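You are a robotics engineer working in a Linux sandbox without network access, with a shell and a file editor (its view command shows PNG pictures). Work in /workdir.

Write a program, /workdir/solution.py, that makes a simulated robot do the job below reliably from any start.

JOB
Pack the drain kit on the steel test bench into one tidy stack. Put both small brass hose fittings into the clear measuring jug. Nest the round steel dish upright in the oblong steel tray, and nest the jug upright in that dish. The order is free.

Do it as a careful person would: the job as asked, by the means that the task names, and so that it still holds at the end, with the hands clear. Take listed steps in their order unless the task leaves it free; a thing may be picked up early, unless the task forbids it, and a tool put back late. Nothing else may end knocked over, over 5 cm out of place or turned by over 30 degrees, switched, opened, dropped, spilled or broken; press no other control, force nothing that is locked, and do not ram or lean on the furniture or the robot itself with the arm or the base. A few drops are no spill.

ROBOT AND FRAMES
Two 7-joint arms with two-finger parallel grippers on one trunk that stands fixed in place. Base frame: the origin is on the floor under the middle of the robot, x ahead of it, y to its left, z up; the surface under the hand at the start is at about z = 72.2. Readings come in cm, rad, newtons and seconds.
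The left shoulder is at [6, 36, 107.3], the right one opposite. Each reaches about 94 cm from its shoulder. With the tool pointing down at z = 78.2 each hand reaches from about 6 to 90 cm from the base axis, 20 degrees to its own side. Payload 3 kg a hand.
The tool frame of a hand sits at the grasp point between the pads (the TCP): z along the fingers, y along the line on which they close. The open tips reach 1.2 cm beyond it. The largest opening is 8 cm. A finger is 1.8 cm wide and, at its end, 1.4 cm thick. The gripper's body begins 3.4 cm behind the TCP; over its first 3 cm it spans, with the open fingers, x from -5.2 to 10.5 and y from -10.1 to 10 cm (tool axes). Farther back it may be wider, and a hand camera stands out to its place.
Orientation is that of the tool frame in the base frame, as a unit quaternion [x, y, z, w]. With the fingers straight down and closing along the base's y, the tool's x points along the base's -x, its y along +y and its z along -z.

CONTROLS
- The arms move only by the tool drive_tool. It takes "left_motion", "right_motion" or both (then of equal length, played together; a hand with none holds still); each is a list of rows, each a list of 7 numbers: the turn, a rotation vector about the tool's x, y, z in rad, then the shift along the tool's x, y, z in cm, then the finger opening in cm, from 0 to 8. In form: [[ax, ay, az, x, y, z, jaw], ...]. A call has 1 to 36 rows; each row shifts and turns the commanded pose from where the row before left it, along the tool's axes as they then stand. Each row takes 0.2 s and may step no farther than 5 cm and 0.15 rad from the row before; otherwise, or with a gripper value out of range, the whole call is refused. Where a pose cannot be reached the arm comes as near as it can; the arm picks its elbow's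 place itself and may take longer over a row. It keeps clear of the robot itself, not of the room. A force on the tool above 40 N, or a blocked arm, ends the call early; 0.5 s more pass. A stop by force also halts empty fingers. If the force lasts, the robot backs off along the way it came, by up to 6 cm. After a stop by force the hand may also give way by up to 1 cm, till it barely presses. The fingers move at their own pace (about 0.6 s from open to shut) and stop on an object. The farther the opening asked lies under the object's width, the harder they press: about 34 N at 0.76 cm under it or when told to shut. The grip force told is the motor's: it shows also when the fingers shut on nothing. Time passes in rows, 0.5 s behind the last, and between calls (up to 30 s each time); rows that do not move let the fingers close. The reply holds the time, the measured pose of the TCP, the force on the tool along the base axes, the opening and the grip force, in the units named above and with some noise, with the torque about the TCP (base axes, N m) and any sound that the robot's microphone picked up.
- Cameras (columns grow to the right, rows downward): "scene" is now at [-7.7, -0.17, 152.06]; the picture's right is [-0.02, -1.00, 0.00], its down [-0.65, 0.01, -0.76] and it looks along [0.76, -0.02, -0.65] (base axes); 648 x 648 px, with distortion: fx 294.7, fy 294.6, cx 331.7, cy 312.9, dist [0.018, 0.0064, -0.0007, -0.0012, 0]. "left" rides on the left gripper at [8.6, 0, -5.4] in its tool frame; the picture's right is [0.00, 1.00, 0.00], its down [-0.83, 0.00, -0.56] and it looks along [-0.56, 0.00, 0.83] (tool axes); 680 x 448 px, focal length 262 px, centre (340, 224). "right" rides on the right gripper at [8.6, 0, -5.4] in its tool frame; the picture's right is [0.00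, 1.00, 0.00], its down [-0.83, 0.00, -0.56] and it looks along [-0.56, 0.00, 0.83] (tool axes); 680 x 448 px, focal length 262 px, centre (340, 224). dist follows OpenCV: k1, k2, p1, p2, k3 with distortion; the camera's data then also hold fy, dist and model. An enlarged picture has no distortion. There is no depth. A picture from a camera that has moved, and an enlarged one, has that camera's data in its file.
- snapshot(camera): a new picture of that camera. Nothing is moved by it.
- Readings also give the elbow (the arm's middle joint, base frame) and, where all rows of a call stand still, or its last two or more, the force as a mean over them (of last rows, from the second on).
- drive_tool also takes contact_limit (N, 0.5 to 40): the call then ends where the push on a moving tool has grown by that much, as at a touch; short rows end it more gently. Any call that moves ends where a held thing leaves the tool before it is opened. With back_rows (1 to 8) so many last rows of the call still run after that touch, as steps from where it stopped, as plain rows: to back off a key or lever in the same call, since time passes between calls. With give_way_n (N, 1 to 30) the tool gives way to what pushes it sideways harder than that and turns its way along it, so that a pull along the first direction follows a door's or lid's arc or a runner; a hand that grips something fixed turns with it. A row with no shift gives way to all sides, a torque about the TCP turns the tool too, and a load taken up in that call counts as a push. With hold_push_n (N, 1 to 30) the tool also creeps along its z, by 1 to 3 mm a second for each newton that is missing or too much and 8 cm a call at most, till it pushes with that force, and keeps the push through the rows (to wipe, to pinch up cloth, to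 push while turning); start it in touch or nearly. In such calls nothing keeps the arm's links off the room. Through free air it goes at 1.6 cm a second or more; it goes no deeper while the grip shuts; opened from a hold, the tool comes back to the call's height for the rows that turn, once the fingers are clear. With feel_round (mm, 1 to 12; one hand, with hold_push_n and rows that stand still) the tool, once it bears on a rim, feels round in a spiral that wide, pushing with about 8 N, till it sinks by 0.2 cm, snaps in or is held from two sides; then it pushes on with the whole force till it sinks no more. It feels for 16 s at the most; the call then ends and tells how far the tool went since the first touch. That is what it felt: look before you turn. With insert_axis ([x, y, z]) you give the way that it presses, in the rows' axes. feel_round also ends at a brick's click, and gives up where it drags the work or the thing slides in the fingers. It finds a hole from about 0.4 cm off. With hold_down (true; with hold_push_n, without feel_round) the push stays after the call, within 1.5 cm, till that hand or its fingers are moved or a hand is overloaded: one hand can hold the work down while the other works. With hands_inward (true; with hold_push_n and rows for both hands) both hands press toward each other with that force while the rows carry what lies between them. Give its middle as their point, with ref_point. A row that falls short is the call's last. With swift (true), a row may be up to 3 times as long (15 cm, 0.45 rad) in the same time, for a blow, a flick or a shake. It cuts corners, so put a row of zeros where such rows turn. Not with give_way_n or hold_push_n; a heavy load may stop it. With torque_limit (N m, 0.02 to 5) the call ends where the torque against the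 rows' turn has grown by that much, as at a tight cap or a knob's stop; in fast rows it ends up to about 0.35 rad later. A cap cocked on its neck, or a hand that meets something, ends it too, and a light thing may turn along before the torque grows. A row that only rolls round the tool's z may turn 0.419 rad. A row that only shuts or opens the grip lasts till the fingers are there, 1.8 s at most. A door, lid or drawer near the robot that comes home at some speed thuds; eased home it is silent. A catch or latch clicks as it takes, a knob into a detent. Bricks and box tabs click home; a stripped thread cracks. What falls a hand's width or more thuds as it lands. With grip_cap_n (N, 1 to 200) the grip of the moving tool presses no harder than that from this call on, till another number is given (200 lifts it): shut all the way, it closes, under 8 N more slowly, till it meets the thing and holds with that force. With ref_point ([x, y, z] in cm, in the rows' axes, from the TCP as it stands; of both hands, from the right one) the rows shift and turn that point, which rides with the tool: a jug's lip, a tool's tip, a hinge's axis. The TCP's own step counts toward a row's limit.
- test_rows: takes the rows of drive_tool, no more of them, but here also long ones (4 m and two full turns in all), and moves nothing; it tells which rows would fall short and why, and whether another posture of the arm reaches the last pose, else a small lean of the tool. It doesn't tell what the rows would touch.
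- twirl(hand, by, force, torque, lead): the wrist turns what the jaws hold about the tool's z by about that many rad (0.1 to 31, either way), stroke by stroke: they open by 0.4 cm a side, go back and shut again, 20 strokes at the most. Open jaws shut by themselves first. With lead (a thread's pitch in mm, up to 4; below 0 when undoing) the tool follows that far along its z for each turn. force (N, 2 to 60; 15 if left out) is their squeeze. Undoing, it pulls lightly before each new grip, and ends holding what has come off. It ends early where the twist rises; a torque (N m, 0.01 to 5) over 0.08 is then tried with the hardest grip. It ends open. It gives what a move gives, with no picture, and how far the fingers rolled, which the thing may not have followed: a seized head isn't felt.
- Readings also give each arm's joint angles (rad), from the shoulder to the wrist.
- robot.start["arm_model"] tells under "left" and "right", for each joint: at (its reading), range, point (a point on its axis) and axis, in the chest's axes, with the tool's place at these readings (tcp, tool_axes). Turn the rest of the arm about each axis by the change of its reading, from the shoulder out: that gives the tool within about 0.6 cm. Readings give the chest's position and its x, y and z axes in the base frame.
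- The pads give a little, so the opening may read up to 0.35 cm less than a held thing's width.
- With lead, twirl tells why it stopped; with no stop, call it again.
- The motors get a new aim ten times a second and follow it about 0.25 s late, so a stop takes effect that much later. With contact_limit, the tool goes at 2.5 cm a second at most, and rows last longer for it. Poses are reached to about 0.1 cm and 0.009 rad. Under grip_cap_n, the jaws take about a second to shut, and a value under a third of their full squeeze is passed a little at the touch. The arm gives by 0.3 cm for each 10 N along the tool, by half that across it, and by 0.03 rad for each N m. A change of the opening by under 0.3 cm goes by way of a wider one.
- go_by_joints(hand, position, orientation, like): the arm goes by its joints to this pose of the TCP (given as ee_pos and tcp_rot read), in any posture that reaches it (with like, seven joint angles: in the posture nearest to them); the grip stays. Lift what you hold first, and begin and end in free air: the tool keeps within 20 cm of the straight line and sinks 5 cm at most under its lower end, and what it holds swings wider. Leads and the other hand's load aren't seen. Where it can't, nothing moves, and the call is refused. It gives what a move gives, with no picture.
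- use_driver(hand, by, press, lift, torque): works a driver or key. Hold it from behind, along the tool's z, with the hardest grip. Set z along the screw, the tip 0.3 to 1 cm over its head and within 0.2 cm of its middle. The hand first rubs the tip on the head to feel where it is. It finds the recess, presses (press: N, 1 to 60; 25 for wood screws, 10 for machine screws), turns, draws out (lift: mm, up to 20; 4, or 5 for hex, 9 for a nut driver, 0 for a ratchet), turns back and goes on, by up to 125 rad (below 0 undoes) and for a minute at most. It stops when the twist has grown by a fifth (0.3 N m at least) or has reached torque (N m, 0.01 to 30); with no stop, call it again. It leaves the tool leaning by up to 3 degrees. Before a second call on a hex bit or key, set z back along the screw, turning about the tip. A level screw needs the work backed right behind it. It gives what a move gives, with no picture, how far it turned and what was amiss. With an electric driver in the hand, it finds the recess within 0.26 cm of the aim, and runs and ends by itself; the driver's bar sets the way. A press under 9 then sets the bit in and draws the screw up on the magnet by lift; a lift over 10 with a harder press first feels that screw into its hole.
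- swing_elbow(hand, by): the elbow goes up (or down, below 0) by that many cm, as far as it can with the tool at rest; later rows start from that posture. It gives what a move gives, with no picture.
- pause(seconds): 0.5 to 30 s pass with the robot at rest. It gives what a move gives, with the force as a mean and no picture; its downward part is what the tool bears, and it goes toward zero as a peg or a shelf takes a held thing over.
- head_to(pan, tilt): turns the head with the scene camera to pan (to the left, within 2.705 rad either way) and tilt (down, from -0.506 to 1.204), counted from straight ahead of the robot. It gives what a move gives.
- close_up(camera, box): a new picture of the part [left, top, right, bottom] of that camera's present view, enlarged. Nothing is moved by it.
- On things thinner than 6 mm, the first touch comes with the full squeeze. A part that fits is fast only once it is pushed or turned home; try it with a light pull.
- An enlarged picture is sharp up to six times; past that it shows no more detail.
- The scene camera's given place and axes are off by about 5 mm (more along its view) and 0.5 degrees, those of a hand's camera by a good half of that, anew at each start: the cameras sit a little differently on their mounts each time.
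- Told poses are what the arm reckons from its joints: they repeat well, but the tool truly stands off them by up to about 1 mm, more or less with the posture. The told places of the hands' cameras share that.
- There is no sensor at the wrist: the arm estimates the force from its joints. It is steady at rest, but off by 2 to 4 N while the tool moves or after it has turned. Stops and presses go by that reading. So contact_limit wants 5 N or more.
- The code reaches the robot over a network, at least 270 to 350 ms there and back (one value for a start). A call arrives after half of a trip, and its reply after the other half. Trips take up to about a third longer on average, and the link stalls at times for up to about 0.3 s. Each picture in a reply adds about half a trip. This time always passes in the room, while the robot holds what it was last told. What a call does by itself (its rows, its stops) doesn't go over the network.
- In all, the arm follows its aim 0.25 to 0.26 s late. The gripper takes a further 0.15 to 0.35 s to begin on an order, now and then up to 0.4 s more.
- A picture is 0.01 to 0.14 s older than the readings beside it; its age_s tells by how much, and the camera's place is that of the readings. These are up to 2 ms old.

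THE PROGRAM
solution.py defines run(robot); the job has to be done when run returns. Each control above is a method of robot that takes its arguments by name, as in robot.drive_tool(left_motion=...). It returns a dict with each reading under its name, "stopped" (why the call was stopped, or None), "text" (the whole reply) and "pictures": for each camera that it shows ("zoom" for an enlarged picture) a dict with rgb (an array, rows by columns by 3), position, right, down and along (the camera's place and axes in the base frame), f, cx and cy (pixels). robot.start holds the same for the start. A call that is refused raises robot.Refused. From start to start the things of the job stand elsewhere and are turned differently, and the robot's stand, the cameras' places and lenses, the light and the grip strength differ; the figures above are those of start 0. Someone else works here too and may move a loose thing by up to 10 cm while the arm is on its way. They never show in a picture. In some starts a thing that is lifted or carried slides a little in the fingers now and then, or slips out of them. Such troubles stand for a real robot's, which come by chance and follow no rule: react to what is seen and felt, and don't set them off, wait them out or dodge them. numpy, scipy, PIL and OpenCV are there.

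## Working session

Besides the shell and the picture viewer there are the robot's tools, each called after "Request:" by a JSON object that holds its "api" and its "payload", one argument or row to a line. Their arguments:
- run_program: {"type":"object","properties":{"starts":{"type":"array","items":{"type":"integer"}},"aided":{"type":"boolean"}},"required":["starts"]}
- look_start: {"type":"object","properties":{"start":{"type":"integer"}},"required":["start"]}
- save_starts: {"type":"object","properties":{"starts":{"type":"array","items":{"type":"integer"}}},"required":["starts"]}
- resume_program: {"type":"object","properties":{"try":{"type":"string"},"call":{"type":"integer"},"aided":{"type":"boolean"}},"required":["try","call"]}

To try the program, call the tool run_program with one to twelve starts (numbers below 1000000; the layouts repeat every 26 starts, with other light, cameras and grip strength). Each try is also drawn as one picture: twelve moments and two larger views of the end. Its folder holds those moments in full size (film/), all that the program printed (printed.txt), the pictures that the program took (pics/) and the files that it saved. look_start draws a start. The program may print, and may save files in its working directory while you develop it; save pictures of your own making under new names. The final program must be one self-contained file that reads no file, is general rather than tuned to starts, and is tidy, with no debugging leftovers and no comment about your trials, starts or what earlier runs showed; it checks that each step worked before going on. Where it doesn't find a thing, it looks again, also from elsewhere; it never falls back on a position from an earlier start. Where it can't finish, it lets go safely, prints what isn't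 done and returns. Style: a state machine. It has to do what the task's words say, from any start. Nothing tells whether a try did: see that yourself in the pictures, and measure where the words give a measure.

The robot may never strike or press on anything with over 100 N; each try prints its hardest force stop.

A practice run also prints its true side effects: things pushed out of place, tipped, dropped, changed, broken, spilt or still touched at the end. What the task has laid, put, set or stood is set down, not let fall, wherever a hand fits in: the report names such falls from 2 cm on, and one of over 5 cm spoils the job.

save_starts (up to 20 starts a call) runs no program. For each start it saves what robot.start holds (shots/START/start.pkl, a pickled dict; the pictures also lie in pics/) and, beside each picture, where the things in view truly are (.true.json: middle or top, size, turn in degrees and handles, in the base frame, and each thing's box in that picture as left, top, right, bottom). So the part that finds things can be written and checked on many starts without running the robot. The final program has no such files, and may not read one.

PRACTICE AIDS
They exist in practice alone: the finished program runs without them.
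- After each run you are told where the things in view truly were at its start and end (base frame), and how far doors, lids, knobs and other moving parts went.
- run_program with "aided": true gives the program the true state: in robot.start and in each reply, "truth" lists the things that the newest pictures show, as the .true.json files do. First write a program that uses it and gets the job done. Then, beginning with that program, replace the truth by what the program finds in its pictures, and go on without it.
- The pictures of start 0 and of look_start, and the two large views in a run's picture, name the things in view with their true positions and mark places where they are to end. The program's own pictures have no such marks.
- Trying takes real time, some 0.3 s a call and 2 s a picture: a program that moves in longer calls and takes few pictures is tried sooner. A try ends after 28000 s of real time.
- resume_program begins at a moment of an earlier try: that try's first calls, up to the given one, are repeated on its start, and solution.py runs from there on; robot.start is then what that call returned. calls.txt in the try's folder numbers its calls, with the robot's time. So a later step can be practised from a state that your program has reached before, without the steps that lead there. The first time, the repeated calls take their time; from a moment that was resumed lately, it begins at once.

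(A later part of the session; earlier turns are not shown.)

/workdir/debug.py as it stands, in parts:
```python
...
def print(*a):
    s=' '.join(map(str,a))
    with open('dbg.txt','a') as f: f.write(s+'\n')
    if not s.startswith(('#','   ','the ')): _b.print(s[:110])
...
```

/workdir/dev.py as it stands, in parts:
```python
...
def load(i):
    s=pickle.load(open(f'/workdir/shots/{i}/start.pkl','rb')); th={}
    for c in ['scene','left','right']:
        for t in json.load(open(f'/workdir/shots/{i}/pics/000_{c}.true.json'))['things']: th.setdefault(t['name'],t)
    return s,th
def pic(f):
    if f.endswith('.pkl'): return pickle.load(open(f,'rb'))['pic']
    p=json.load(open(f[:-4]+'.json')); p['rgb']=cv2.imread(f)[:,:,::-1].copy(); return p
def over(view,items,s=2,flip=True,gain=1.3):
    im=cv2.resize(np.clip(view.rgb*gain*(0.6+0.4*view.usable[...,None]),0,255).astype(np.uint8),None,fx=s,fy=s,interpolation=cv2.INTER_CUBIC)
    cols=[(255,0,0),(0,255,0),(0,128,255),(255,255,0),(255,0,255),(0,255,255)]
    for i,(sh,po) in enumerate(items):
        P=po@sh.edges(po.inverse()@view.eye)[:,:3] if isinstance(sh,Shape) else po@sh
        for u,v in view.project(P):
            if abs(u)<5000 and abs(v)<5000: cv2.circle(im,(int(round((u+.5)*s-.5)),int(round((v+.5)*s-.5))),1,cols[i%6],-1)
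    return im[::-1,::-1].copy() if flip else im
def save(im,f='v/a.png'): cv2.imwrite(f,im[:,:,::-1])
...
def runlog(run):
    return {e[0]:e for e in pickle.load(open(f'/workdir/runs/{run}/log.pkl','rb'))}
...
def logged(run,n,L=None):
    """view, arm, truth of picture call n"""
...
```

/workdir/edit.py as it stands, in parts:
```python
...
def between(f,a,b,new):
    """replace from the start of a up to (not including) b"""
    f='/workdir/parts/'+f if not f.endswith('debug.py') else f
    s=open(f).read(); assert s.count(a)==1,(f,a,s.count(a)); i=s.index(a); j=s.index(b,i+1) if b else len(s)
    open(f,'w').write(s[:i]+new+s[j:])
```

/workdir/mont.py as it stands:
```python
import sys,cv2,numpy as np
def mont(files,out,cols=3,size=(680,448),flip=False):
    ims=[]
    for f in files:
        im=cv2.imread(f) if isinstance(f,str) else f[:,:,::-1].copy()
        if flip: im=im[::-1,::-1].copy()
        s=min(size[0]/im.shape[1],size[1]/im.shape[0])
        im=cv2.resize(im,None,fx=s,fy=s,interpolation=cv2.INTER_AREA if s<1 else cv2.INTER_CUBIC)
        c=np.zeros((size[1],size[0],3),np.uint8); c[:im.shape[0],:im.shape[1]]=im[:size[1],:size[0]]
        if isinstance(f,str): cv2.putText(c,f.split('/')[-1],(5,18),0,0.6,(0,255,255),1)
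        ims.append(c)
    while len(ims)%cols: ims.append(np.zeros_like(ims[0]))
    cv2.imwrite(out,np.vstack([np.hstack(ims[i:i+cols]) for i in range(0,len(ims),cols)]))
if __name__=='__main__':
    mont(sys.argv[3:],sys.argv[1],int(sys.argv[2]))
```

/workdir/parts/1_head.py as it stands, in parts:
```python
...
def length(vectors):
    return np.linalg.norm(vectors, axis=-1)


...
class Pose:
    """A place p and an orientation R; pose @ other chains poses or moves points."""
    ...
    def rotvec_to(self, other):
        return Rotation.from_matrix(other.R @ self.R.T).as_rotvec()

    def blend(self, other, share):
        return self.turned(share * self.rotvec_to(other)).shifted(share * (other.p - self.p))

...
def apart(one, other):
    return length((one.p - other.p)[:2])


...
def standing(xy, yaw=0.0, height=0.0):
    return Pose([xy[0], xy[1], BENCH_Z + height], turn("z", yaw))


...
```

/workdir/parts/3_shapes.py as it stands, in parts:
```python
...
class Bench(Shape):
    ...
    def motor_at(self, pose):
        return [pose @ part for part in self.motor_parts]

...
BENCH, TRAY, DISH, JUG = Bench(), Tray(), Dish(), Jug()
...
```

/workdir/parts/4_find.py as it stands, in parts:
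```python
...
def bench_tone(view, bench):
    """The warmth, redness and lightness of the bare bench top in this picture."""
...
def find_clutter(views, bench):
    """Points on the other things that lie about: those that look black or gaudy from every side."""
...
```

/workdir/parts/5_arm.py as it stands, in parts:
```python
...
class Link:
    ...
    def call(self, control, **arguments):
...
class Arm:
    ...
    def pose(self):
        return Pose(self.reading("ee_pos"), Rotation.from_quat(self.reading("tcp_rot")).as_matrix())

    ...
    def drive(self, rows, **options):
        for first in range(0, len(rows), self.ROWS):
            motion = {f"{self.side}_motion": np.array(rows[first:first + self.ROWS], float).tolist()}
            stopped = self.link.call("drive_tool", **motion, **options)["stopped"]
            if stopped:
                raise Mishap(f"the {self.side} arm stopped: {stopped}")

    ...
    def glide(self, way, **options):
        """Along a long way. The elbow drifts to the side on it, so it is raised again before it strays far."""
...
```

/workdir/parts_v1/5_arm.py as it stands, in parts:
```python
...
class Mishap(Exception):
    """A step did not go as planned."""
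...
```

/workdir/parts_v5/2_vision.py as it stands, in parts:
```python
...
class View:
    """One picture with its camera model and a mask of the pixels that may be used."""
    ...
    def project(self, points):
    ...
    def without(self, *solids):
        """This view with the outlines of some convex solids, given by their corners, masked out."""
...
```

View /workdir/runs/039_start66/pics/008_right.png

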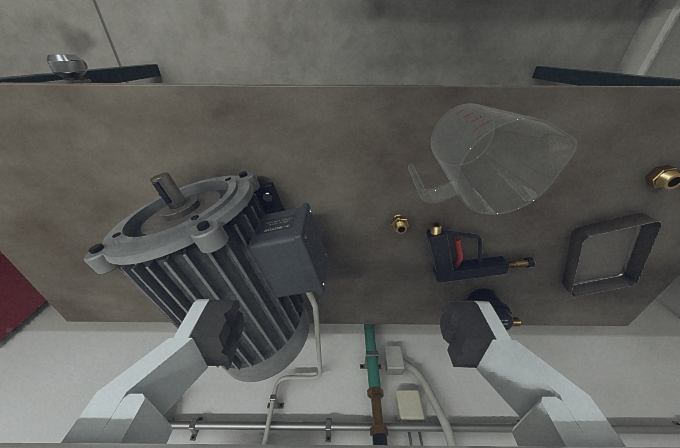

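View /workdir/runs/039_start66/film.png

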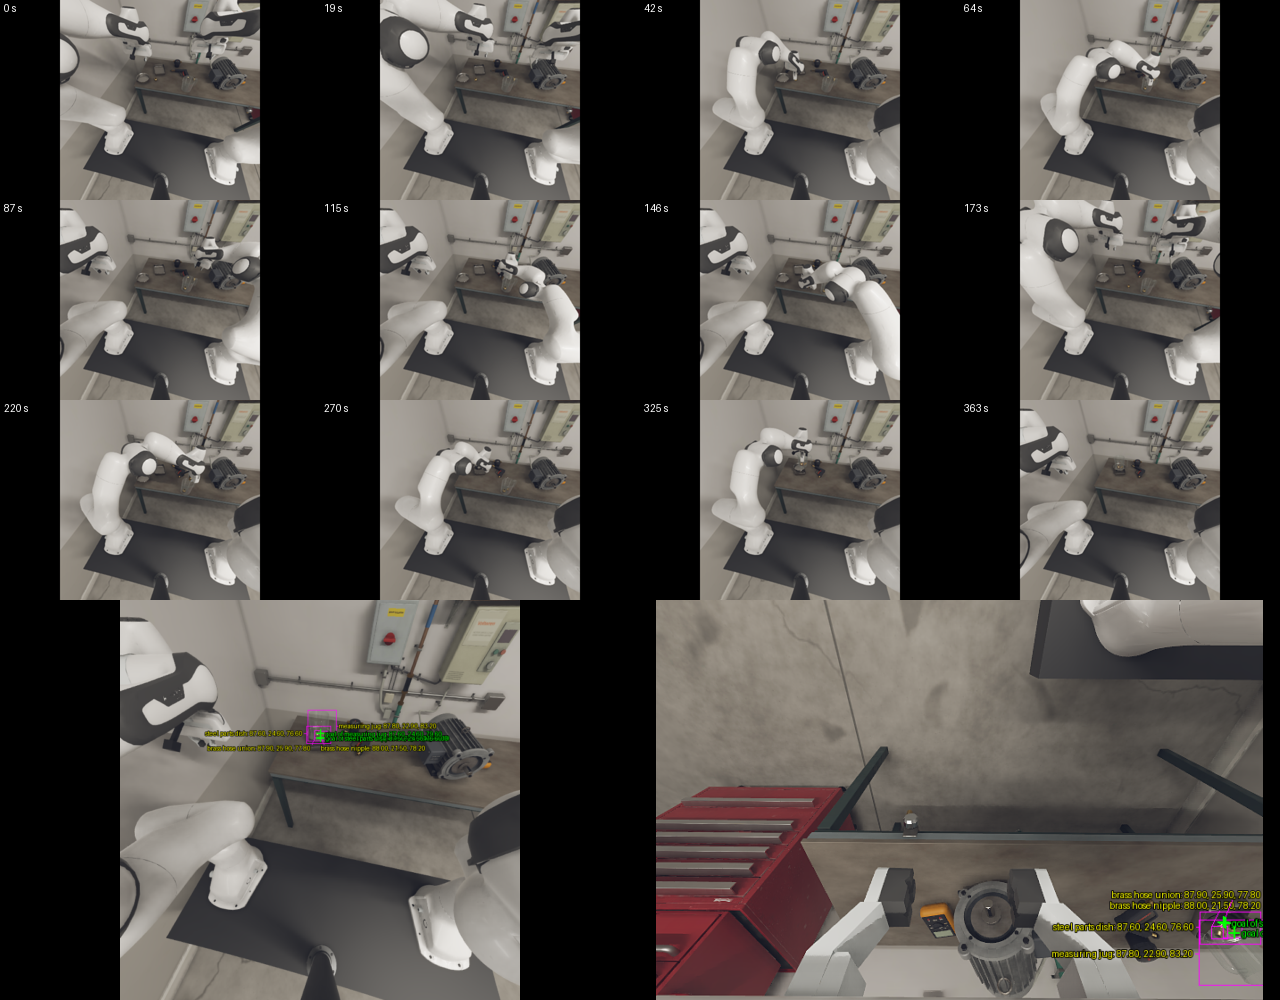

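```bash
cd /workdir; cat t65.py; cat parts/3_shapes.py
```

```text
from dev import *
class FL(FakeLink):
    def call(s,*a,**k): return {'text':''}
def setup(i):
    s,th=load(i); j=Job.__new__(Job); link=FL(dict(s))
    class R: start=s; Refused=Exception
    j=Job(R); sc=j.scene; sc.bench=true_bench(i); tp=true_poses(th)
    sc.jug.pose,sc.dish.pose,sc.tray.pose=tp['jug'],tp['dish'],tp['tray']
    sc.loose_fittings=[Thing('fitting',sh,standing(th[k]['centre'],th[k]['yaw'])) for k,sh in(('brass hose nipple',NIPPLE),('brass hose union',UNION))]
    sc.clutter=sc.bench@filled([[26,16,1],[33,30,3]],1.5) if i%26 not in(1,4,5,7,14,20,25) else NO_POINTS
    return j
if __name__=='__main__':
  for i in range(26):
    try: j=setup(i)
    except KeyError as e: print(i,'no',e); continue
    sc=j.scene; inv=sc.bench.inverse()
    for f in sc.loose_fittings:
        p=j.plan_pick(f,sc.jug,j.arms)
        if p is None: print(i,'none'); continue
        if p.tool.tilt>176 and p.cost<4: continue
        o=f"{i} {'N' if f.shape is NIPPLE else 'U'} {(inv@f.pose.p)[:2].round()} {p.arm.side} cost {p.cost:.1f} lean {180-p.tool.tilt:.0f}"
        if p.cost>8:
            q=j.plan_pick(f,None,j.arms,without=[sc.jug]); o+=f' freed {q and round(q.cost,1)}'
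        if p.tool.tilt<176:
            t=time.time(); j.plan,j.thing,j.hold=p,f,f.pose.inverse()@p.tool; R=j.link.readings; R[p.arm.side+'_ee_pos']=p.tool.p; R[p.arm.side+'_tcp_rot']=Rotation.from_matrix(p.tool.R).as_quat()
            w,q=j.plan_slide(); t=time.time()-t
            if q:
                f.pose=f.pose.shifted(q.tool.p-p.tool.p); r=j.plan_pick(f,sc.jug,j.arms)
                o+=f" -> {(inv@f.pose.p)[:2].round()} c {q.cost:.1f} n {len(w)} then "+(f"{r.arm.side} {r.cost:.1f} lean {180-r.tool.tilt:.0f}" if r else 'NONE')+f" {t:.1f}s"
            else: o+=' NO SLIDE'
        print(o)


# ---------------------------------------------------------------- the hand and its grips

def finger_boxes(jaw):
    right = np.array([[[-0.9, 0, -1.0], [0.9, 1.5, 1.2]], [[-0.9, 0, -3.6], [0.9, 2.6, -1.0]]]) + [0, jaw / 2, 0]
    return np.concatenate([right, np.sort(right * [1, -1, 1], axis=1)])


def hand_boxes(jaw):
    """The hand as boxes in the tool frame, each by its low and its high corner."""
    return np.concatenate([finger_boxes(jaw), [[[-2.4, -10.2, -7], [2.4, 10.2, -3.5]],
                                               [[-3.1, -10.2, -11], [3.1, 10.2, -7]],
                                               [[-5.2, -1.7, -8.1], [0, 1.7, -4.3]],
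                                               [[0, -1.6, -9], [10.4, 1.6, -4.8]],
                                               [[-4.5, -4.5, -30], [4.5, 4.5, -11]],
                                               [[-4, 0, -15.5], [4, 9, -11]]]])


def lowest_point(tool, jaw):
    return (tool @ np.vstack([corners(box) for box in hand_boxes(jaw)]))[:, 2].min()


@dataclass
class Grip:
    """A pose of the tool, the opening with which it goes in there, and how awkward that is."""
    tool: Pose
    jaw: float
    cost: float


def pinches(radius, z, flare, easy_lean):
    """Grips on a wall that crosses +x: with the camera on either side, and leaning along the wall by steps."""
    return [Grip(Pose([radius, 0, z + 0.02 * abs(lean)], pointing(90 * side, 0, flare * side) @ turn("y", lean)),
                 3.0, (lean / easy_lean) ** 2)
            for side in (1, -1) for lean in (0, -12, 12, -24, 24)]


def clasps():
    """Grips round a small thing, best from straight above; in tight corners the hand leans, rolls, goes off centre or stops short."""
    plain = lattice(range(-40, 31, 10), [0], [0], [0])
    cornered = lattice((35, -50, -60), (0, -12, 12), (0, -1.4, 1.4), (0.4, 1.1))
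    grips = []
    for lean, roll, aside, short in np.vstack([plain, cornered]):
        tool, jaw = Pose(R=pointing(90, lean, roll)), 5.2 + 2 * abs(aside)
        grips.append(Grip(tool.shifted([aside, -short * np.sign(lean), max(1.8, 0.55 - lowest_point(tool, jaw))]), jaw,
                          2.5 * (lean != 0) + min((lean / 35) ** 2, 2.0) + abs(roll) / 10 + abs(aside) / 2 + 2 * short ** 2))
    return grips


# ---------------------------------------------------------------- what the things look like

def with_tangents(points, closed=True):
    ahead = np.roll(points, -1, axis=0) - np.roll(points, 1, axis=0) if closed else np.gradient(points, axis=0)
    return np.hstack([points, ahead / length(ahead)[:, None]])


def segment(start, end, spacing):
    return with_tangents(polyline([start, end], spacing), closed=False)


def rounded_rectangle(half_x, half_y, radius, z):
    arc = ring(radius, z, 32)
    bends = np.vstack([arc[np.arange(8 * k, 8 * k + 9) % 32] + [sx * (half_x - radius), sy * (half_y - radius), 0]
                       for k, (sx, sy) in enumerate([(1, 1), (-1, 1), (-1, -1), (1, -1)])])
    return polyline(np.vstack([bends, bends[:1]]), 0.5)[:-1]


def hoop(radius, along, count=48):
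    """A ring about the x axis."""
    return ring(radius, along, count)[:, [2, 0, 1]]


class Shape:
    """A kind of thing, about the middle of its foot."""
    levels = ()                    # level, sharp edges: rows of a point and its tangent
    yaws = (0,)                    # the turns that a search has to try
    skin = NO_POINTS               # points all over its surface
    grips = ()                     # ways to hold it
    sides = ()                     # the turns about its axis at which those grips fit, each with a cost
    sag = 0.0                      # how far it droops from a pinch
    seat = 0.0                     # the height at which it takes what is put into it
    held_gap, let_go = (0.06, 1.3), 2.2
    good_share = 0.35

    @property
    def reach(self):
        return length(self.skin[:, :2]).max()

    def sagging(self, hold):
        """A tool pose in the thing's frame as it becomes when the thing droops from the fingers."""
        return hold.turned(np.radians(self.sag) * toward(heading(hold.p) + 90))

    def cues(self):
        """What a search goes by: rows at one height, the chart's field there, and the multiple of their direction."""
        return [(level, Chart.edges, 2) for level in self.levels]

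    def edges(self, eye):
        """The edges that show from a place given in the thing's own frame."""
        return np.vstack(self.levels)


class Pads(Shape):
    """The outline of the dark finger pads in the tool frame, as the hand's own camera sees it."""

    def __init__(self, jaw):
        path = np.array([[0.96, 0.2, 0.9], [0.96, 0.9, 0.9], [0.96, 0.9, -0.5], [-0.96, 0.9, -0.5], [-0.96, 0.2, -0.5]])
        paths = [(path + [0, jaw / 2, 0]) * [1, side, 1] for side in (1, -1)]
        self.levels = (np.vstack([segment(a, b, 0.1)[1:-1] for path in paths for a, b in zip(path, path[1:])]),)


class Bench(Shape):
    """The bench top and the motor bolted to it, about the middle of the front edge; x points to the wall."""
    depth, half_width = 57.0, 76.0
    motor = Pose([14.1, -24.8, 11.2], turn("z", 14))
    yaws, good_share = range(-70, 71, 2), 0.15

    def __init__(self):
        outline = np.array([[0, -1, 0], [1, -1, 0], [1, 1, 0], [0, 1, 0], [0, -1, 0]]) * [self.depth, self.half_width, 0]
        self.levels = (np.vstack([segment(a, b, 1.5) for a, b in zip(outline, outline[1:])]),)
        body = [hoop(11 if along < 3 else 10.5, along) for along in np.arange(0, 35, 1.5)]
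        face = [hoop(radius, 0) for radius in (3, 5, 7, 9)]
        lugs = [hoop(1.6, along, 8) + middle for along in (0, 1.5, 3) for middle in hoop(11.2, 0, 8)[1::2]]
        shaft = [hoop(radius, along, 8) for along in range(-5, 0) for radius in (0.6, 1.4)]
        terminals = filled([[6, 9.5, -4.8], [17.5, 17, 5.5]], 1.5)
        feet = filled([[4.5, -11, -11], [24, 11, -9.5]], 1.5)
        lifting_eye = filled([[12, -0.5, 11], [17, 0.5, 14]], 1.5)
        cable = polyline([[17.5, 13, 0.5], [23, 13, 0.5], [44, 11, 10]], 1.0)
        self.motor_parts = [self.motor @ np.vstack(part)
                            for part in (body + face, lugs, shaft, terminals, feet, lifting_eye, cable)]
        self.skin = np.vstack(self.motor_parts)
        back, wall_boxes, side = [[58, -80, 0], [58, 99, 30]], [[50, -80, 30], [50, 99, 70]], [[-40, 99, 0], [58, 99, 70]]
        self.walls = np.vstack([filled(wall, 4) for wall in (back, wall_boxes, side)])

    def motor_at(self, pose):
        return [pose @ part for part in self.motor_parts]

    def cues(self):
        body = self.motor @ np.vstack([lattice(range(6, 28, 3), range(-6, 7, 3), [3]), lattice((9, 12, 15), (9, 12), [3])])
        return [(self.levels[0], Chart.warming, 1), (with_tangents(body), Chart.coldness, 0)]

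    def edges(self, eye):
        flange = [with_tangents(self.motor @ hoop(radius, along))
                  for radius, along in ((10.5, 0.8), (7.0, 0.2)) if (self.motor.inverse() @ eye)[0] < -8]
        return np.vstack([*self.levels, *flange])


class Tray(Shape):
    """x is across the tray, y along it."""
    height, seat, good_share = 3.44, 2.3, 0.45
    yaws = range(0, 180, 5)

    def __init__(self):
        rim = rounded_rectangle(6.5, 8.97, 1.4, self.height)
        self.levels = (with_tangents(rim),)
        self.skin = np.vstack([rim, rim[::2] * [1, 1, 0.5], rim[::2] * [1, 1, 0]])

    def cues(self):
        return super().cues() + [(with_tangents(rounded_rectangle(6.1, 8.6, 1.2, 0.6))[::2], Chart.edges, 2)]


class Dish(Shape):
    height, radius, seat, sag, let_go = 4.2, 7.5, 1.4, 7.5, 1.6

    def __init__(self):
        self.levels = (with_tangents(ring(self.radius, 4.15, 144)), with_tangents(ring(6.32, 1.25, 72)))
        self.flank = with_tangents(ring(6.5, 1.22, 216))
        self.skin = np.vstack([ring(self.radius, self.height), ring(6.9, 2.6, 48), ring(6.4, 0.9, 36), ring(4, 0, 18)])
        self.grips, self.sides = pinches(6.9, 3.1, 13, easy_lean=14), [(side, 0) for side in range(0, 360, 15)]

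    def past_rim(self, edges, eye):
        """How far outside the rim the lines of sight to these edges pass."""
        sight = eye - edges[:, :3]
        return length(edges[:, :2] + sight[:, :2] * (self.height - edges[:, 2:3]) / np.maximum(sight[:, 2:], 0.1)) - self.radius

    def edges(self, eye):
        """From as low down as the camera of the hand that holds the dish, the foot of the near wall shows too."""
        (rim, floor), flank = self.levels, self.flank
        facing = (eye[2] < 11.5) & ((eye - flank[:, :3]) * flank[:, :3] @ [1, 1, 0] > 2 * (eye[2] - flank[:, 2]))
        return np.vstack([rim, floor[self.past_rim(floor, eye) < -0.6], flank[facing & (self.past_rim(flank, eye) > 0.3)]])


class Jug(Shape):
    """x points to the handle, -x to the spout."""
    height, radius, foot_radius, seat, good_share = 14.5, 5.95, 4.9, 10.3, 0.3
    yaws = range(0, 360, 10)

    def __init__(self):
        rim = ring(6.0 + 1.2 * np.exp(-(np.linspace(-180, 180, 90, endpoint=False) / 15) ** 2), self.height, 90)
        handle = [np.array([[6.2, y, 13.1], [8.9, y, 13.1], [9.9, y, 11.5], [9.3, y, 4.0]]) for y in (-0.95, 0.95)]
        self.levels = (with_tangents(rim), with_tangents(ring(4.95, 0.3, 48)),
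                       np.vstack([segment(*edge[:2], 0.3) for edge in handle]))
        self.skin = np.vstack([rim, *(ring(self.foot_radius + 0.075 * z, z, 24) for z in range(0, 14, 2)),
                               *(polyline(edge, 0.8) for edge in handle)])
        self.grips = pinches(5.6, 12.25, 4, easy_lean=11)
        self.sides = [(sign * side, ((side - 85) / 45) ** 2) for sign in (1, -1) for side in range(45, 136, 15)]

    @staticmethod
    def weight_with(brass):
        """Where the weight bears with the fittings' middle at that point; the handle adds to it."""
        return 0.8 * brass + [0.4, 0, 0]

    def edges(self, eye):
        flare = (self.radius - self.foot_radius) / self.height
        graze = (self.foot_radius + flare * eye[2]) / max(length(eye[:2]), 1e-6)
        if graze > 0.98:
            return np.vstack(self.levels)
        rim, foot, handle = self.levels
        flanks = [segment(*((self.foot_radius + flare * z) * toward(heading(eye) + off) + z * UP for z in (0.8, 11.5)), 0.5)
                  for off in np.degrees(np.arccos(graze)) * np.array([-1, 1])]
        return np.vstack([rim, foot[foot[:, :2] @ eye[:2] > 0], handle, *flanks])


class Fitting(Shape):
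    """A hexagon with a flat toward x, under a threaded end with a bore."""
    yaws = range(0, 60, 5)
    skin = np.vstack([ring(1.9, 0, 8), ring(1.9, 1.7, 8), ring(1.4, 3.5, 8)])
    grips = clasps()
    from_above = min(grips, key=lambda grip: grip.cost)
    sides = [(side, 3 * np.sin(np.radians(3 * side)) ** 2) for side in range(0, 360, 10)]
    held_gap, let_go = (1.5, 4.7), 4.2

    def __init__(self, across_flats, hexagon_z, height, thread, bore):
        self.height, self.thread = height, thread
        nooks = ring(across_flats / np.sqrt(3), 0, 12)[1::2]
        flats = np.vstack([segment(a, b, 0.15)[1:-1] for a, b in zip(nooks, np.roll(nooks, -1, axis=0))])
        lower, upper = (flats + [0, 0, z, 0, 0, 0] for z in hexagon_z)
        self.levels = (lower, upper, with_tangents(ring(thread, height, 30)), with_tangents(ring(bore, height, 30)))

    def edges(self, eye):
        lower, upper, *rings = self.levels
        facing = (np.cross(lower[:, 3:], UP) * (eye - lower[:, :3])).sum(axis=1) > 0
        behind = upper[:, :2] @ eye[:2] < -0.75 * length(upper[:, :2]) * length(eye[:2])
        return np.vstack([lower[facing], upper[~behind], *rings])


BENCH, TRAY, DISH, JUG = Bench(), Tray(), Dish(), Jug()
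UNION, NIPPLE = Fitting(3.4, (0.05, 1.55), 3.0, 1.35, 0.92), Fitting(3.0, (1.15, 2.2), 3.6, 1.0, 0.72)
```

```bash
cd /workdir; grep -n "" runs/039_start66/calls.txt | sed -n 50,62p | cut -c1-400; cat > t66.py <<'E'
from dev import *
run='039_start66'; L=runlog(run); print(sorted(L))
vl,al,th=logged(run,5,L); vr,ar,th=logged(run,6,L)
bench=standing([55.98,-29.3],0)
st=pickle.load(open(f'runs/{run}/start.pkl','rb'))
ov=View(pic(f'runs/{run}/pics/000_scene.png'))
cl=find_clutter([v.without(*BENCH.motor_at(bench)) for v in (vl,vr,ov)],bench)
print(len(cl)); pickle.dump(cl,open('cl66.pkl','wb'))
for k,t in th.items(): print(k,{a:b for a,b in t.items() if a in('centre','size','yaw')})
im=over(vr,[(cl[cl[:,2]<73.5],Pose()),(cl[(cl[:,2]>74.5)&(cl[:,2]<75.5)],Pose())],s=3,flip=False)
save(im[250:1100,1000:2000])
E
python t66.py
```

```text
50:50 135.4 s drive_tool
51:51 137.0 s drive_tool
52:52 138.7 s drive_tool
53:53 140.3 s drive_tool
54:54 142.0 s drive_tool
55:55 143.7 s drive_tool
56:56 145.8 s drive_tool
57:57 148.7 s drive_tool
58:58 149.1 s snapshot
59:59 149.7 s close_up
60:60 150.5 s test_rows
61:61 155.0 s drive_tool
62:62 156.6 s swing_elbow
[5, 6, 7, 8, 9, 14, 15, 17, 18, 24, 28, 37, 38, 40, 41, 58, 59, 71, 72, 73, 74, 75, 80, 81, 83, 84, 90, 94, 97, 99, 103, 107, 108, 110, 115, 118, 119, 121, 125, 129, 130, 144, 145]
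692
brass hose nipple {'centre': [79.5, -19.3, 73.9], 'size': [3.5, 3.0, 3.5], 'yaw': 83.0}
jug {'size': [7.2, 7.2], 'yaw': -63.0}
brass hose union {'centre': [69.7, 25.0, 73.7], 'size': [3.9, 3.4, 3.0], 'yaw': 42.0}
steel parts dish {'centre': [66.9, 39.4, 74.3], 'size': [15.0, 14.6, 4.2], 'yaw': 10.0}
drip tray {'size': [12.4, 17.4], 'yaw': -71.0}
measuring jug {'centre': [64.0, -12.3, 79.4], 'size': [17.3, 12.0, 14.5], 'yaw': -63.0}
parts dish {'size': [9.4, 9.4], 'yaw': 10.0}
motor shaft {'centre': [67.8, -54.4, 83.5]}
```

View /workdir/v/a.png

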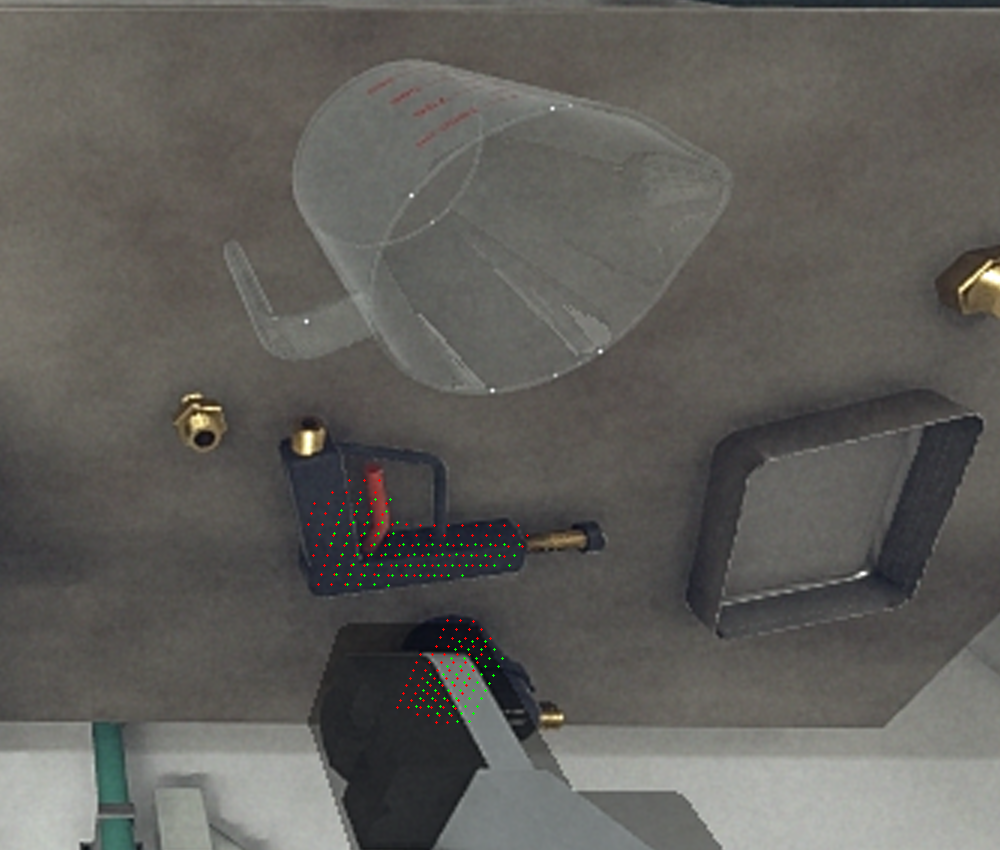

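```bash
cd /workdir; cat >> t66.py <<'E'
ims=[]
P=np.array([[82,-9,73.7]])
for v in (vl,vr,ov):
    v=v.without(*BENCH.motor_at(bench))
    warmth, redness, light = bench_tone(v, bench)
    mask = ((v.warmth < warmth - 0.17) & (v.grey < 0.9 * light)) | (v.redness > redness + 0.09)
    m=ndimage.binary_closing(ndimage.binary_opening(mask), iterations=3)
    u,w=v.project(P)[0].astype(int); h=70 if v is not ov and v.rgb.shape[0]<600 else 30
    a=np.clip(v.rgb*1.6,0,255).astype(np.uint8); b=a.copy(); b[m]=(0,255,0)
    a=np.pad(a,((200,200),(200,200),(0,0)));b=np.pad(b,((200,200),(200,200),(0,0)))
    ims.append(np.vstack([cv2.resize(x[200+w-h:200+w+h,200+u-h:200+u+h],(420,420),interpolation=cv2.INTER_NEAREST) for x in (a,b)]))
save(np.hstack(ims))
E
python t66.py >/dev/null; cat parts/2_vision.py
```

```text
# ---------------------------------------------------------------- pictures

class View:
    """One picture with its camera model and a mask of the pixels that may be used."""

    def __init__(self, picture):
        self.rgb = np.asarray(picture["rgb"], np.float32)
        self.grey = self.rgb.mean(axis=2)
        red, green, blue = np.log(cv2.GaussianBlur(self.rgb, None, 1.2) + 8).transpose(2, 0, 1)
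        self.warmth, self.redness = red - blue, red - green
        self.eye = np.array(picture["position"], float)
        self.axes = np.array([picture["right"], picture["down"], picture["along"]], float)
        self.focal = np.array([picture["f"], picture.get("fy", picture["f"])], float)
        self.centre = np.array([picture["cx"], picture["cy"]], float) - 0.5
        self.dist = picture.get("dist")
        self.usable = np.ones(self.grey.shape, np.float32)
        self.grain = max(0.5, float(np.median(np.abs(np.diff(self.grey, axis=1)))))

    def depth(self, points):
        return (points - self.eye) @ self.axes[2]

    def steepness(self, point):
        """The sine of the angle at which the camera looks down on a point."""
        return (self.eye - point) @ UP / length(self.eye - point)

    def project(self, points):
        local = (points - self.eye) @ self.axes.T
        xy = np.clip(local[..., :2] / np.maximum(local[..., 2:], 1e-3), -20, 20)
        if self.dist is not None:
            k1, k2, p1, p2, k3 = self.dist
            xy = np.clip(xy, -2, 2)
            x, y = xy[..., 0], xy[..., 1]
            r2 = x * x + y * y
            gain = 1 + k1 * r2 + k2 * r2 ** 2 + k3 * r2 ** 3
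            xy = np.stack([x * gain + 2 * p1 * x * y + p2 * (r2 + 2 * x * x),
                           y * gain + p1 * (r2 + 2 * y * y) + 2 * p2 * x * y], axis=-1)
        return self.centre + self.focal * xy

    @staticmethod
    def sample(image, pixels, border=cv2.BORDER_REPLICATE):
        pixels = pixels.astype(np.float32)
        return cv2.remap(image, pixels.reshape(len(pixels), -1, 2), None, cv2.INTER_LINEAR,
                         borderMode=border).reshape(pixels.shape[:-1] + image.shape[2:])

    def shows(self, pixels):
        return self.sample(self.usable, pixels, cv2.BORDER_CONSTANT) > 0.99

    def moved(self, by):
        """This view with its camera's place and axes corrected by a pose."""
        view = copy.copy(self)
        view.eye, view.axes = by @ self.eye, self.axes @ by.R.T
        return view

    def without(self, *solids):
        """This view with the outlines of some convex solids, given by their corners, masked out."""
        view = copy.copy(self)
        view.usable = self.usable.copy()
        for corners in solids:
            ahead = corners[self.depth(corners) > 0.5]
            if len(ahead) > 2:
                hull = cv2.convexHull(np.round(self.project(ahead)).astype(np.int32))
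                cv2.fillConvexPoly(view.usable, hull, 0)
                cv2.polylines(view.usable, [hull], True, 0, 5)
        return view


class Chart:
    """A level grid over a rectangle in some frame, on to which pictures are laid."""

    def __init__(self, frame, low, high, cell):
        self.frame, self.low, self.cell = frame, np.array(low, float), cell
        x, y = np.meshgrid(np.arange(low[0], high[0], cell), np.arange(low[1], high[1], cell))
        self.points = frame @ np.stack([x, y, 0 * x], axis=-1)

    def pixels(self, view, height):
        return view.project(self.points + height * UP)

    def edges(self, view, height):
        """The picture's edges at that height as complex numbers: strength, and twice the direction across them."""
        pixels = self.pixels(view, height)
        shrink = np.median(view.focal[0] * self.cell / length(self.points + height * UP - view.eye))
        grey = view.sample(cv2.GaussianBlur(view.grey, None, max(0.6, 0.4 * shrink)), pixels)
        dy, dx = np.gradient(cv2.GaussianBlur(grey, None, 0.7))
        power = cv2.GaussianBlur(dx * dx + dy * dy, None, 2.0) + (0.5 * view.grain) ** 2
        return np.complex64((dx + 1j * dy) ** 2 / power * ndimage.binary_erosion(view.shows(pixels), iterations=2))

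    def warming(self, view, height):
        """Steps in the picture's warmth at that height, as complex numbers that point to the warmer side."""
        pixels = self.pixels(view, height)
        dy, dx = np.gradient(cv2.GaussianBlur(view.sample(view.warmth, pixels), None, 1.0))
        step = dx + 1j * dy
        return np.complex64(step / np.hypot(abs(step), 0.02) * ndimage.binary_erosion(view.shows(pixels), iterations=2))

    def coldness(self, view, height):
        """How much colder than its wide surroundings the picture is at that height, from -1 to 1."""
        pixels = self.pixels(view, height)
        warmth, shown = view.sample(view.warmth, pixels), np.float32(view.shows(pixels))
        around = [cv2.GaussianBlur(layer, None, 15 / self.cell) for layer in (warmth * shown, shown)]
        return np.complex64(np.clip((around[0] / (around[1] + 1e-6) - warmth) / 0.15, -1, 1) * shown)
```

View /workdir/v/a.png

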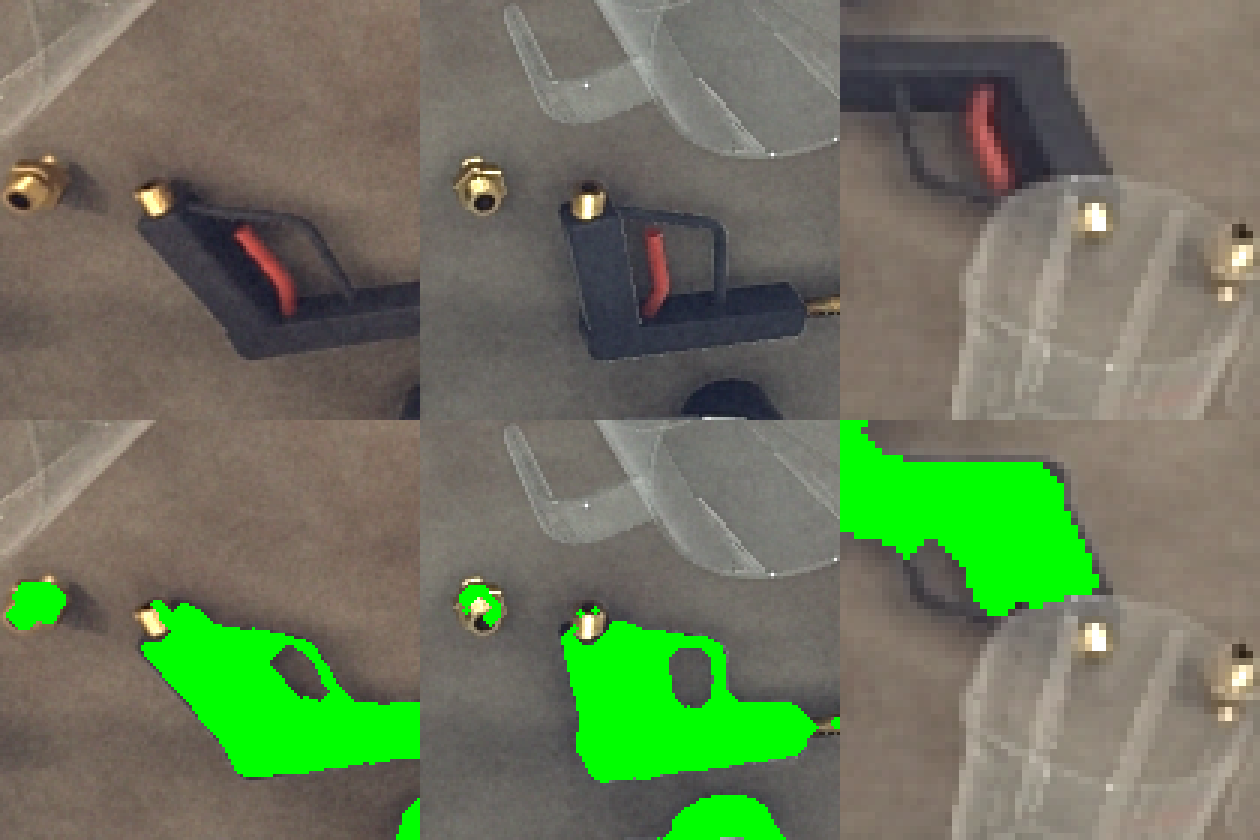

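```bash
cd /workdir; cp -r parts parts_v6; cat edit.py; cat > e5.py <<'E'
from edit import *
between('5_arm.py','    def drive(self, rows, **options):','    def glide(self, way','''    def drive(self, rows, **options):
        stopped = self.link.call("drive_tool", **{f"{self.side}_motion": np.array(rows, float).tolist()}, **options)["stopped"]
        if stopped:
            raise Mishap(f"the {self.side} arm stopped: {stopped}")

    def steps_to(self, waypoints, step, turn):
        """Poses that lead from the present one straight from waypoint to waypoint, at most step cm and turn rad apart."""
        poses = [self.pose]
        for goal in waypoints:
            here = poses[-1]
            count = int(max(length(goal.p - here.p) / step, length(here.rotvec_to(goal)) / turn)) + 1
            poses += [here.blend(goal, (k + 1) / count) for k in range(count)]
        return poses

    def rows_along(self, poses):
        return np.array([[*here.rotvec_to(there) @ here.R, *(there.p - here.p) @ here.R, self.jaw]
                         for here, there in zip(poses, poses[1:])]).tolist()

    def can_follow(self, way, onward=()):
        """Asks the robot whether the arm gets along a way and then to some onward poses."""
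        way = [way[k] for k in np.unique(np.linspace(0, len(way) - 1, self.ROWS - len(onward)).astype(int))]
        rows = self.rows_along([self.pose, *way, *onward])
        return "fall short" not in self.link.call("test_rows", **{f"{self.side}_motion": rows})["text"]

    def move(self, *waypoints, step=STEP, **options):
        poses = self.steps_to(waypoints, step, min(self.TURN, 0.05 * step))
        for first in range(0, len(poses) - 1, self.ROWS):
            part = poses[first:first + self.ROWS + 1]
            self.drive(self.rows_along(part), **options)
            if length(self.pose.p - part[-1].p) > 0.8 or length(self.pose.rotvec_to(part[-1])) > 0.07:
                raise Mishap(f"the {self.side} arm fell short")

''')
E
grep -n "rows_to\|\.drive(" parts/* debug.py; sed -n 1,30p runs/039_start68/dbg.txt | cut -c1-260; grep -v "elbow" runs/039_start55/dbg.txt | sed -n 1,75p | cut -c1-200
```

```text
def sub(f,a,b):
    f='/workdir/parts/'+f if not f.endswith('debug.py') else f
    s=open(f).read(); assert s.count(a)==1,(f,a,s.count(a)); open(f,'w').write(s.replace(a,b))
def between(f,a,b,new):
    """replace from the start of a up to (not including) b"""
    f='/workdir/parts/'+f if not f.endswith('debug.py') else f
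    s=open(f).read(); assert s.count(a)==1,(f,a,s.count(a)); i=s.index(a); j=s.index(b,i+1) if b else len(s)
    open(f,'w').write(s[:i]+new+s[j:])
parts/5_arm.py:152:    def rows_to(self, waypoints, step, turn):
parts/5_arm.py:166:        rows = self.rows_to([*way, *onward], np.inf, np.inf)
parts/5_arm.py:170:        self.drive(self.rows_to(waypoints, step, min(self.TURN, 0.05 * step)), **options)
parts/5_arm.py:192:        self.drive([[0, 0, 0, 0, 0, 0, self.jaw]])
parts/5_arm.py:198:            self.drive([[0, 0, 0, *(-0.12 * UP @ self.pose.R), self.jaw], still, still, still])
#0 t0 first_look [array([-0.01,  0.13,  0.3 ]), array([-0.16,  0.09,  0.36])]
   #0 bench sh 0.43 seen 1.66 [53.1  19.16 72.2 ] y45 t0.0
#0 t0 survey 
   #6 bench sh 0.50 seen 1.48 [53.18 19.07 72.2 ] y45 t0.0
   #7 confirm dish True sh 0.90 seen 1.00 [25.25 75.11 72.2 ] y45 t0.0 err [ 0.15 -0.09  0.  ] truetilt 0
   #8 confirm tray True sh 0.81 seen 1.00 [41.14 63.21 72.2 ] y152 t0.0 err [-0.26  0.41  0.  ] truetilt 0 dyaw 0.5
   #9 confirm jug True sh 0.62 seen 1.00 [46.33 36.5  72.2 ] y-43 t0.0 err [-0.07  0.    0.  ] truetilt 0 dyaw 2.3
   fittings [(array([32.82, 48.51]), 'union err [-0.18  0.21] dyaw 22 tilt 0'), (array([75.19,  8.11]), 'nipple err [-0.01  0.21] dyaw -15 tilt 0')] doubtful 2 clutter 639
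#9 t12 choose 
the left hand takes the fitting to the jug
#9 t12 approach left cost 6.6 [32.82 48.51 74.09] lean 10 yaw 80 jaw 5.2 j5 0.2
   #15 fitting U sh 0.36 seen 1.00 [33.2  48.37] union err [0.2  0.07] dyaw -5 tilt 0
#15 t35 close_in gap 5.19 F [-1.9 -1.7  1.3] at [33.24 50.89 87.86]
   #18 fitting U sh 0.57 seen 1.00 [33.12 48.31] union err [0.12 0.01] dyaw -0 tilt 0
#18 t43 grasp left cost 6.3 [33.12 48.31 74.09] lean 10 yaw 73 jaw 5.2 j5 0.2
#20 t50 slide_out gap 3.37 F [2.1 0.5 0.3] at [33.2  48.34 74.01]
#21 t60 set_down left cost 17.1 [39.13 50.34 74.01] lean 10 yaw 73 jaw 4.2 j5 0.2
   touch True [-0.9, -0.4, -0.8, -1.1, -1.2, -0.5, -1.2, -0.8, 0.2, 3.4]
#32 t77 release gap 3.37 F [ 1.2 -1.1  3.5] at [39.17 50.37 74.  ]
   #36 fitting U sh 0.48 seen 1.00 [39.33 50.31] union err [0.13 0.01] dyaw -1 tilt 0
#36 t81 choose gap 4.18 F [-0.1  0.4 -0.5] at [39.84 52.7  87.7 ]
the left hand takes the fitting to the jug
#36 t81 approach left cost 3.9 [39.33 50.31 74.  ] lean 0 yaw 72 jaw 5.2 j5 -0.0
   #40 fitting U sh 0.50 seen 1.00 [39.32 50.31] union err [0.12 0.01] dyaw -0 tilt 0
#40 t92 close_in gap 5.17 F [ 0.5 -0.4 -0.4] at [39.33 50.22 88.03]
   #43 fitting U sh 0.47 seen 1.00 [39.28 50.32] union err [0.08 0.02] dyaw -0 tilt 0
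#43 t99 grasp left cost 3.9 [39.28 50.32 74.  ] lean 0 yaw 73 jaw 5.2 j5 -0.0
#45 t106 lift gap 3.37 F [ 0.   0.6 -0.7] at [39.33 50.34 73.95]
lift: the left arm stopped: stopped in row 7 (left hand): the held thing left the tool; the commanded pose is now the measured one
#46 t108 recover gap 0.0 F [-1.6  0.7  0.3] at [39.32 50.34 79.57]
#0 t0 first_look [array([-0.05,  0.02,  0.29]), array([-0.4 , -0.02,  0.14])]
   #0 bench sh 0.26 seen 1.35 [ 26.49 -34.31  72.2 ] y-0 t0.0
#0 t0 survey 
   #6 bench sh 0.50 seen 1.48 [ 25.91 -34.34  72.2 ] y0 t0.0
   #7 confirm dish True sh 0.86 seen 1.00 [36.9  34.53 72.2 ] y-0 t0.0 err [-0.    0.03  0.  ] truetilt 0
   #8 confirm tray True sh 0.84 seen 0.87 [58.96 34.93 72.2 ] y85 t0.0 err [0.26 0.13 0.  ] truetilt 0 dyaw -0.2
   #9 confirm jug True sh 0.61 seen 1.00 [ 33.53 -10.89  72.2 ] y-118 t0.0 err [-0.17  0.21  0.  ] truetilt 0 dyaw 2.5
   fittings [(array([33.69,  7.31]), 'union err [-0.11  0.01] dyaw -25 tilt 0'), (array([ 41.94, -36.82]), 'nipple err [-0.26  0.18] dyaw -22 tilt 0')] doubtful 2 clutter 627
#9 t12 choose 
the left hand takes the fitting to the jug
#9 t12 approach left cost 1.0 [33.69  7.31 74.  ] lean 0 yaw -90 jaw 5.2 j5 0.0
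   #15 fitting U sh 0.65 seen 1.00 [33.88  7.4 ] union err [0.08 0.1 ] dyaw -1 tilt 0
#15 t42 close_in gap 5.19 F [ 0.8 -0.7  0.9] at [33.7   7.35 88.03]
   #18 fitting U sh 0.60 seen 1.00 [33.84  7.5 ] union err [0.04 0.2 ] dyaw -1 tilt 0
#18 t51 grasp left cost 1.2 [33.84  7.5  74.  ] lean 0 yaw -66 jaw 5.2 j5 0.0
#20 t58 lift gap 3.36 F [ 1.  -2.1  0.2] at [33.87  7.43 73.95]
#21 t60 carry left cost 0.0 [33.26 -9.32 84.3 ] lean 0 yaw -81 jaw 4.2 j5 -0.0
carry: the left arm stopped: stopped in row 7 (left hand): the held thing left the tool; the commanded pose is now the measured one
#23 t62 recover gap 0.0 F [-1.1 -2.5  1.7] at [33.81  7.49 87.05]
#26 t66 survey 
   #37 bench sh 0.57 seen 1.04 [ 26.1  -34.71  72.2 ] y0 t0.0
   #38 confirm dish True sh 0.81 seen 1.00 [36.87 34.51 72.2 ] y-0 t0.0 err [-0.03  0.01  0.  ] truetilt 0
   #39 confirm tray True sh 0.80 seen 0.72 [59.   34.99 72.2 ] y85 t0.0 err [0.3  0.19 0.  ] truetilt 0 dyaw -0.0
   #40 confirm jug True sh 0.65 seen 1.00 [ 33.78 -11.19  72.2 ] y-121 t0.0 err [ 0.08 -0.09  0.  ] truetilt 0 dyaw -1.2
   fittings [(array([31.17, 10.93]), 'union err [0.27 0.03] dyaw -1 tilt 108'), (array([ 42.15, -37.03]), 'nipple err [-0.05 -0.03] dyaw -22 tilt 0')] doubtful 1 clutter 505
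#40 t82 choose 
the right hand takes the fitting to the jug
#40 t82 approach right cost 0.9 [31.17 10.93 74.  ] lean 0 yaw 90 jaw 5.2 j5 -0.0
   #46 fitting U sh 0.25 seen 1.00 [31.07 10.87] union err [ 0.17 -0.03] dyaw -1 tilt 108
#46 t111 close_in gap 5.19 F [-0.9  1.2 -0.9] at [31.12 10.88 87.96]
   #49 fitting U sh 0.26 seen 1.00 [31.19 10.86] union err [ 0.29 -0.04] dyaw -1 tilt 108
#49 t118 grasp right cost 0.9 [31.19 10.86 74.  ] lean 0 yaw 90 jaw 5.2 j5 -0.0
#51 t125 lift gap 3.39 F [ 0.6  1.  -1.7] at [31.21 10.85 73.93]
#52 t127 carry right cost 0.9 [ 34.9  -10.05  84.39] lean 10 yaw 45 jaw 4.2 j5 -0.0
   #55 confirm jug True sh 0.44 seen 0.89 [ 33.82 -11.1   72.2 ] y-120 t0.0 err [0.12 0.   0.  ] truetilt 0 dyaw 0.1
#55 t133 drop_in right cost 0.9 [34.95 -9.97 84.39] lean 10 yaw 45 jaw 4.2 j5 -0.0
   #59 in jug 1 area 9.4 mid [0.05 0.9 ] true [array([0.67, 0.85]), array([18.56, 20.27])]
#59 t142 choose gap 4.18 F [-1.2 -1.7 -3.1] at [36.74 -8.13 98.19]
the right hand takes the fitting to the jug
#59 t142 approach right cost 14.7 [ 43.6  -36.88  75.16] lean 37 yaw -100 jaw 8.0 j5 -0.8
   #65 fitting N sh 0.64 seen 1.00 [ 42.2  -36.99] nipple err [-0.    0.01] dyaw -0 tilt 0
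#65 t167 close_in gap 7.97 F [-1.7  0.   0.1] at [ 41.64 -26.23  89.62]
   #67 fitting N sh 0.64 seen 1.00 [ 42.18 -36.99] nipple err [-0.02  0.01] dyaw -0 tilt 0
#67 t179 grasp right cost 15.3 [ 40.97 -36.18  75.16] lean 37 yaw -108 jaw 8.0 j5 -0.7
   #69 MOVED brass hose nipple [42.2, -37.0, 73.9] -> [40.3, -42.7, 73.9] tilt 0
grasp: the fingers did not close on the fitting
#69 t185 recover gap 0.0 F [ 2.4  0.9 -0.4] at [ 40.96 -36.19  75.18]
#71 t188 survey 
   #80 bench sh 0.41 seen 1.58 [ 25.84 -34.17  72.2 ] y0 t0.0
   #81 confirm dish True sh 0.76 seen 1.00 [37.  34.6 72.2] y-0 t0.0 err [0.1 0.1 0. ] truetilt 0
   #82 confirm tray True sh 0.83 seen 1.00 [59.01 35.02 72.2 ] y85 t0.0 err [0.31 0.22 0.  ] truetilt 0 dyaw -0.2
   #83 confirm jug True sh 0.76 seen 1.00 [ 33.78 -10.8   72.2 ] y-123 t0.0 err [-0.12 -0.    0.  ] truetilt 0 dyaw 2.0
   fittings [(array([ 40.03, -42.55]), 'nipple err [-0.27  0.15] dyaw -10 tilt 0')] doubtful 2 clutter 556
#83 t206 choose 
the right hand takes the fitting to the jug
#83 t206 approach right cost 17.6 [ 38.46 -41.71  74.93] lean 51 yaw 100 jaw 8.0 j5 -1.6
   #89 fitting N sh 0.56 seen 1.00 [ 40.47 -42.64] nipple err [0.17 0.06] dyaw 0 tilt 0
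#89 t256 close_in gap 8.0 F [-0.1  0.3 -1. ] at [ 35.8  -36.13  79.94]
   #92 fitting N sh 0.49 seen 1.00 [ 40.43 -42.63] nipple err [0.13 0.07] dyaw 1 tilt 0
#92 t267 grasp right cost 17.4 [ 38.86 -41.8   74.93] lean 51 yaw 100 jaw 8.0 j5 -1.6
#94 t275 slide_out gap 2.96 F [0.2 0.5 5.9] at [ 38.93 -41.78  74.98]
#94 t275 lift gap 2.96 F [0.2 0.5 5.9] at [ 38.93 -41.78  74.98]
#95 t278 carry right cost 3.9 [35.1  -9.89 84.39] lean 10 yaw 35 jaw 4.2 j5 0.0
carry: the right arm stopped: stopped in row 8 (right hand): the held thing left the tool; the commanded pose is now the measured one
#97 t282 recover gap 0.0 F [ 2.4 -0.6 -1.5] at [ 36.73 -37.72  90.96]
#100 t286 survey 
   #111 bench sh 0.48 seen 1.51 [ 25.91 -34.35  72.2 ] y0 t0.0
   #112 confirm dish True sh 0.87 seen 1.00 [36.89 34.52 72.2 ] y-0 t0.0 err [-0.01  0.02  0.  ] truetilt 0
   #113 confirm tray True sh 0.83 seen 0.89 [58.94 34.89 72.2 ] y85 t0.0 err [0.24 0.09 0.  ] truetilt 0 dyaw -0.3
   #114 confirm jug True sh 0.61 seen 1.00 [ 33.73 -10.64  72.2 ] y-121 t0.0 err [-0.17  0.16  0.  ] truetilt 0 dyaw 4.4
   fittings [(array([ 43.7 , -37.04]), 'nipple err [0.3  0.06] dyaw -17 tilt 180')] doubtful 2 clutter 588
#114 t304 choose 
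the right hand takes the fitting to the jug
#114 t304 approach right cost 15.5 [ 43.89 -35.96  75.14] lean 37 yaw -100 jaw 5.2 j5 -0.9
   #121 fitting U sh 0.35 seen 1.00 [ 43.3  -37.15] nipple err [-0.1  -0.05] dyaw -17 tilt 180
```

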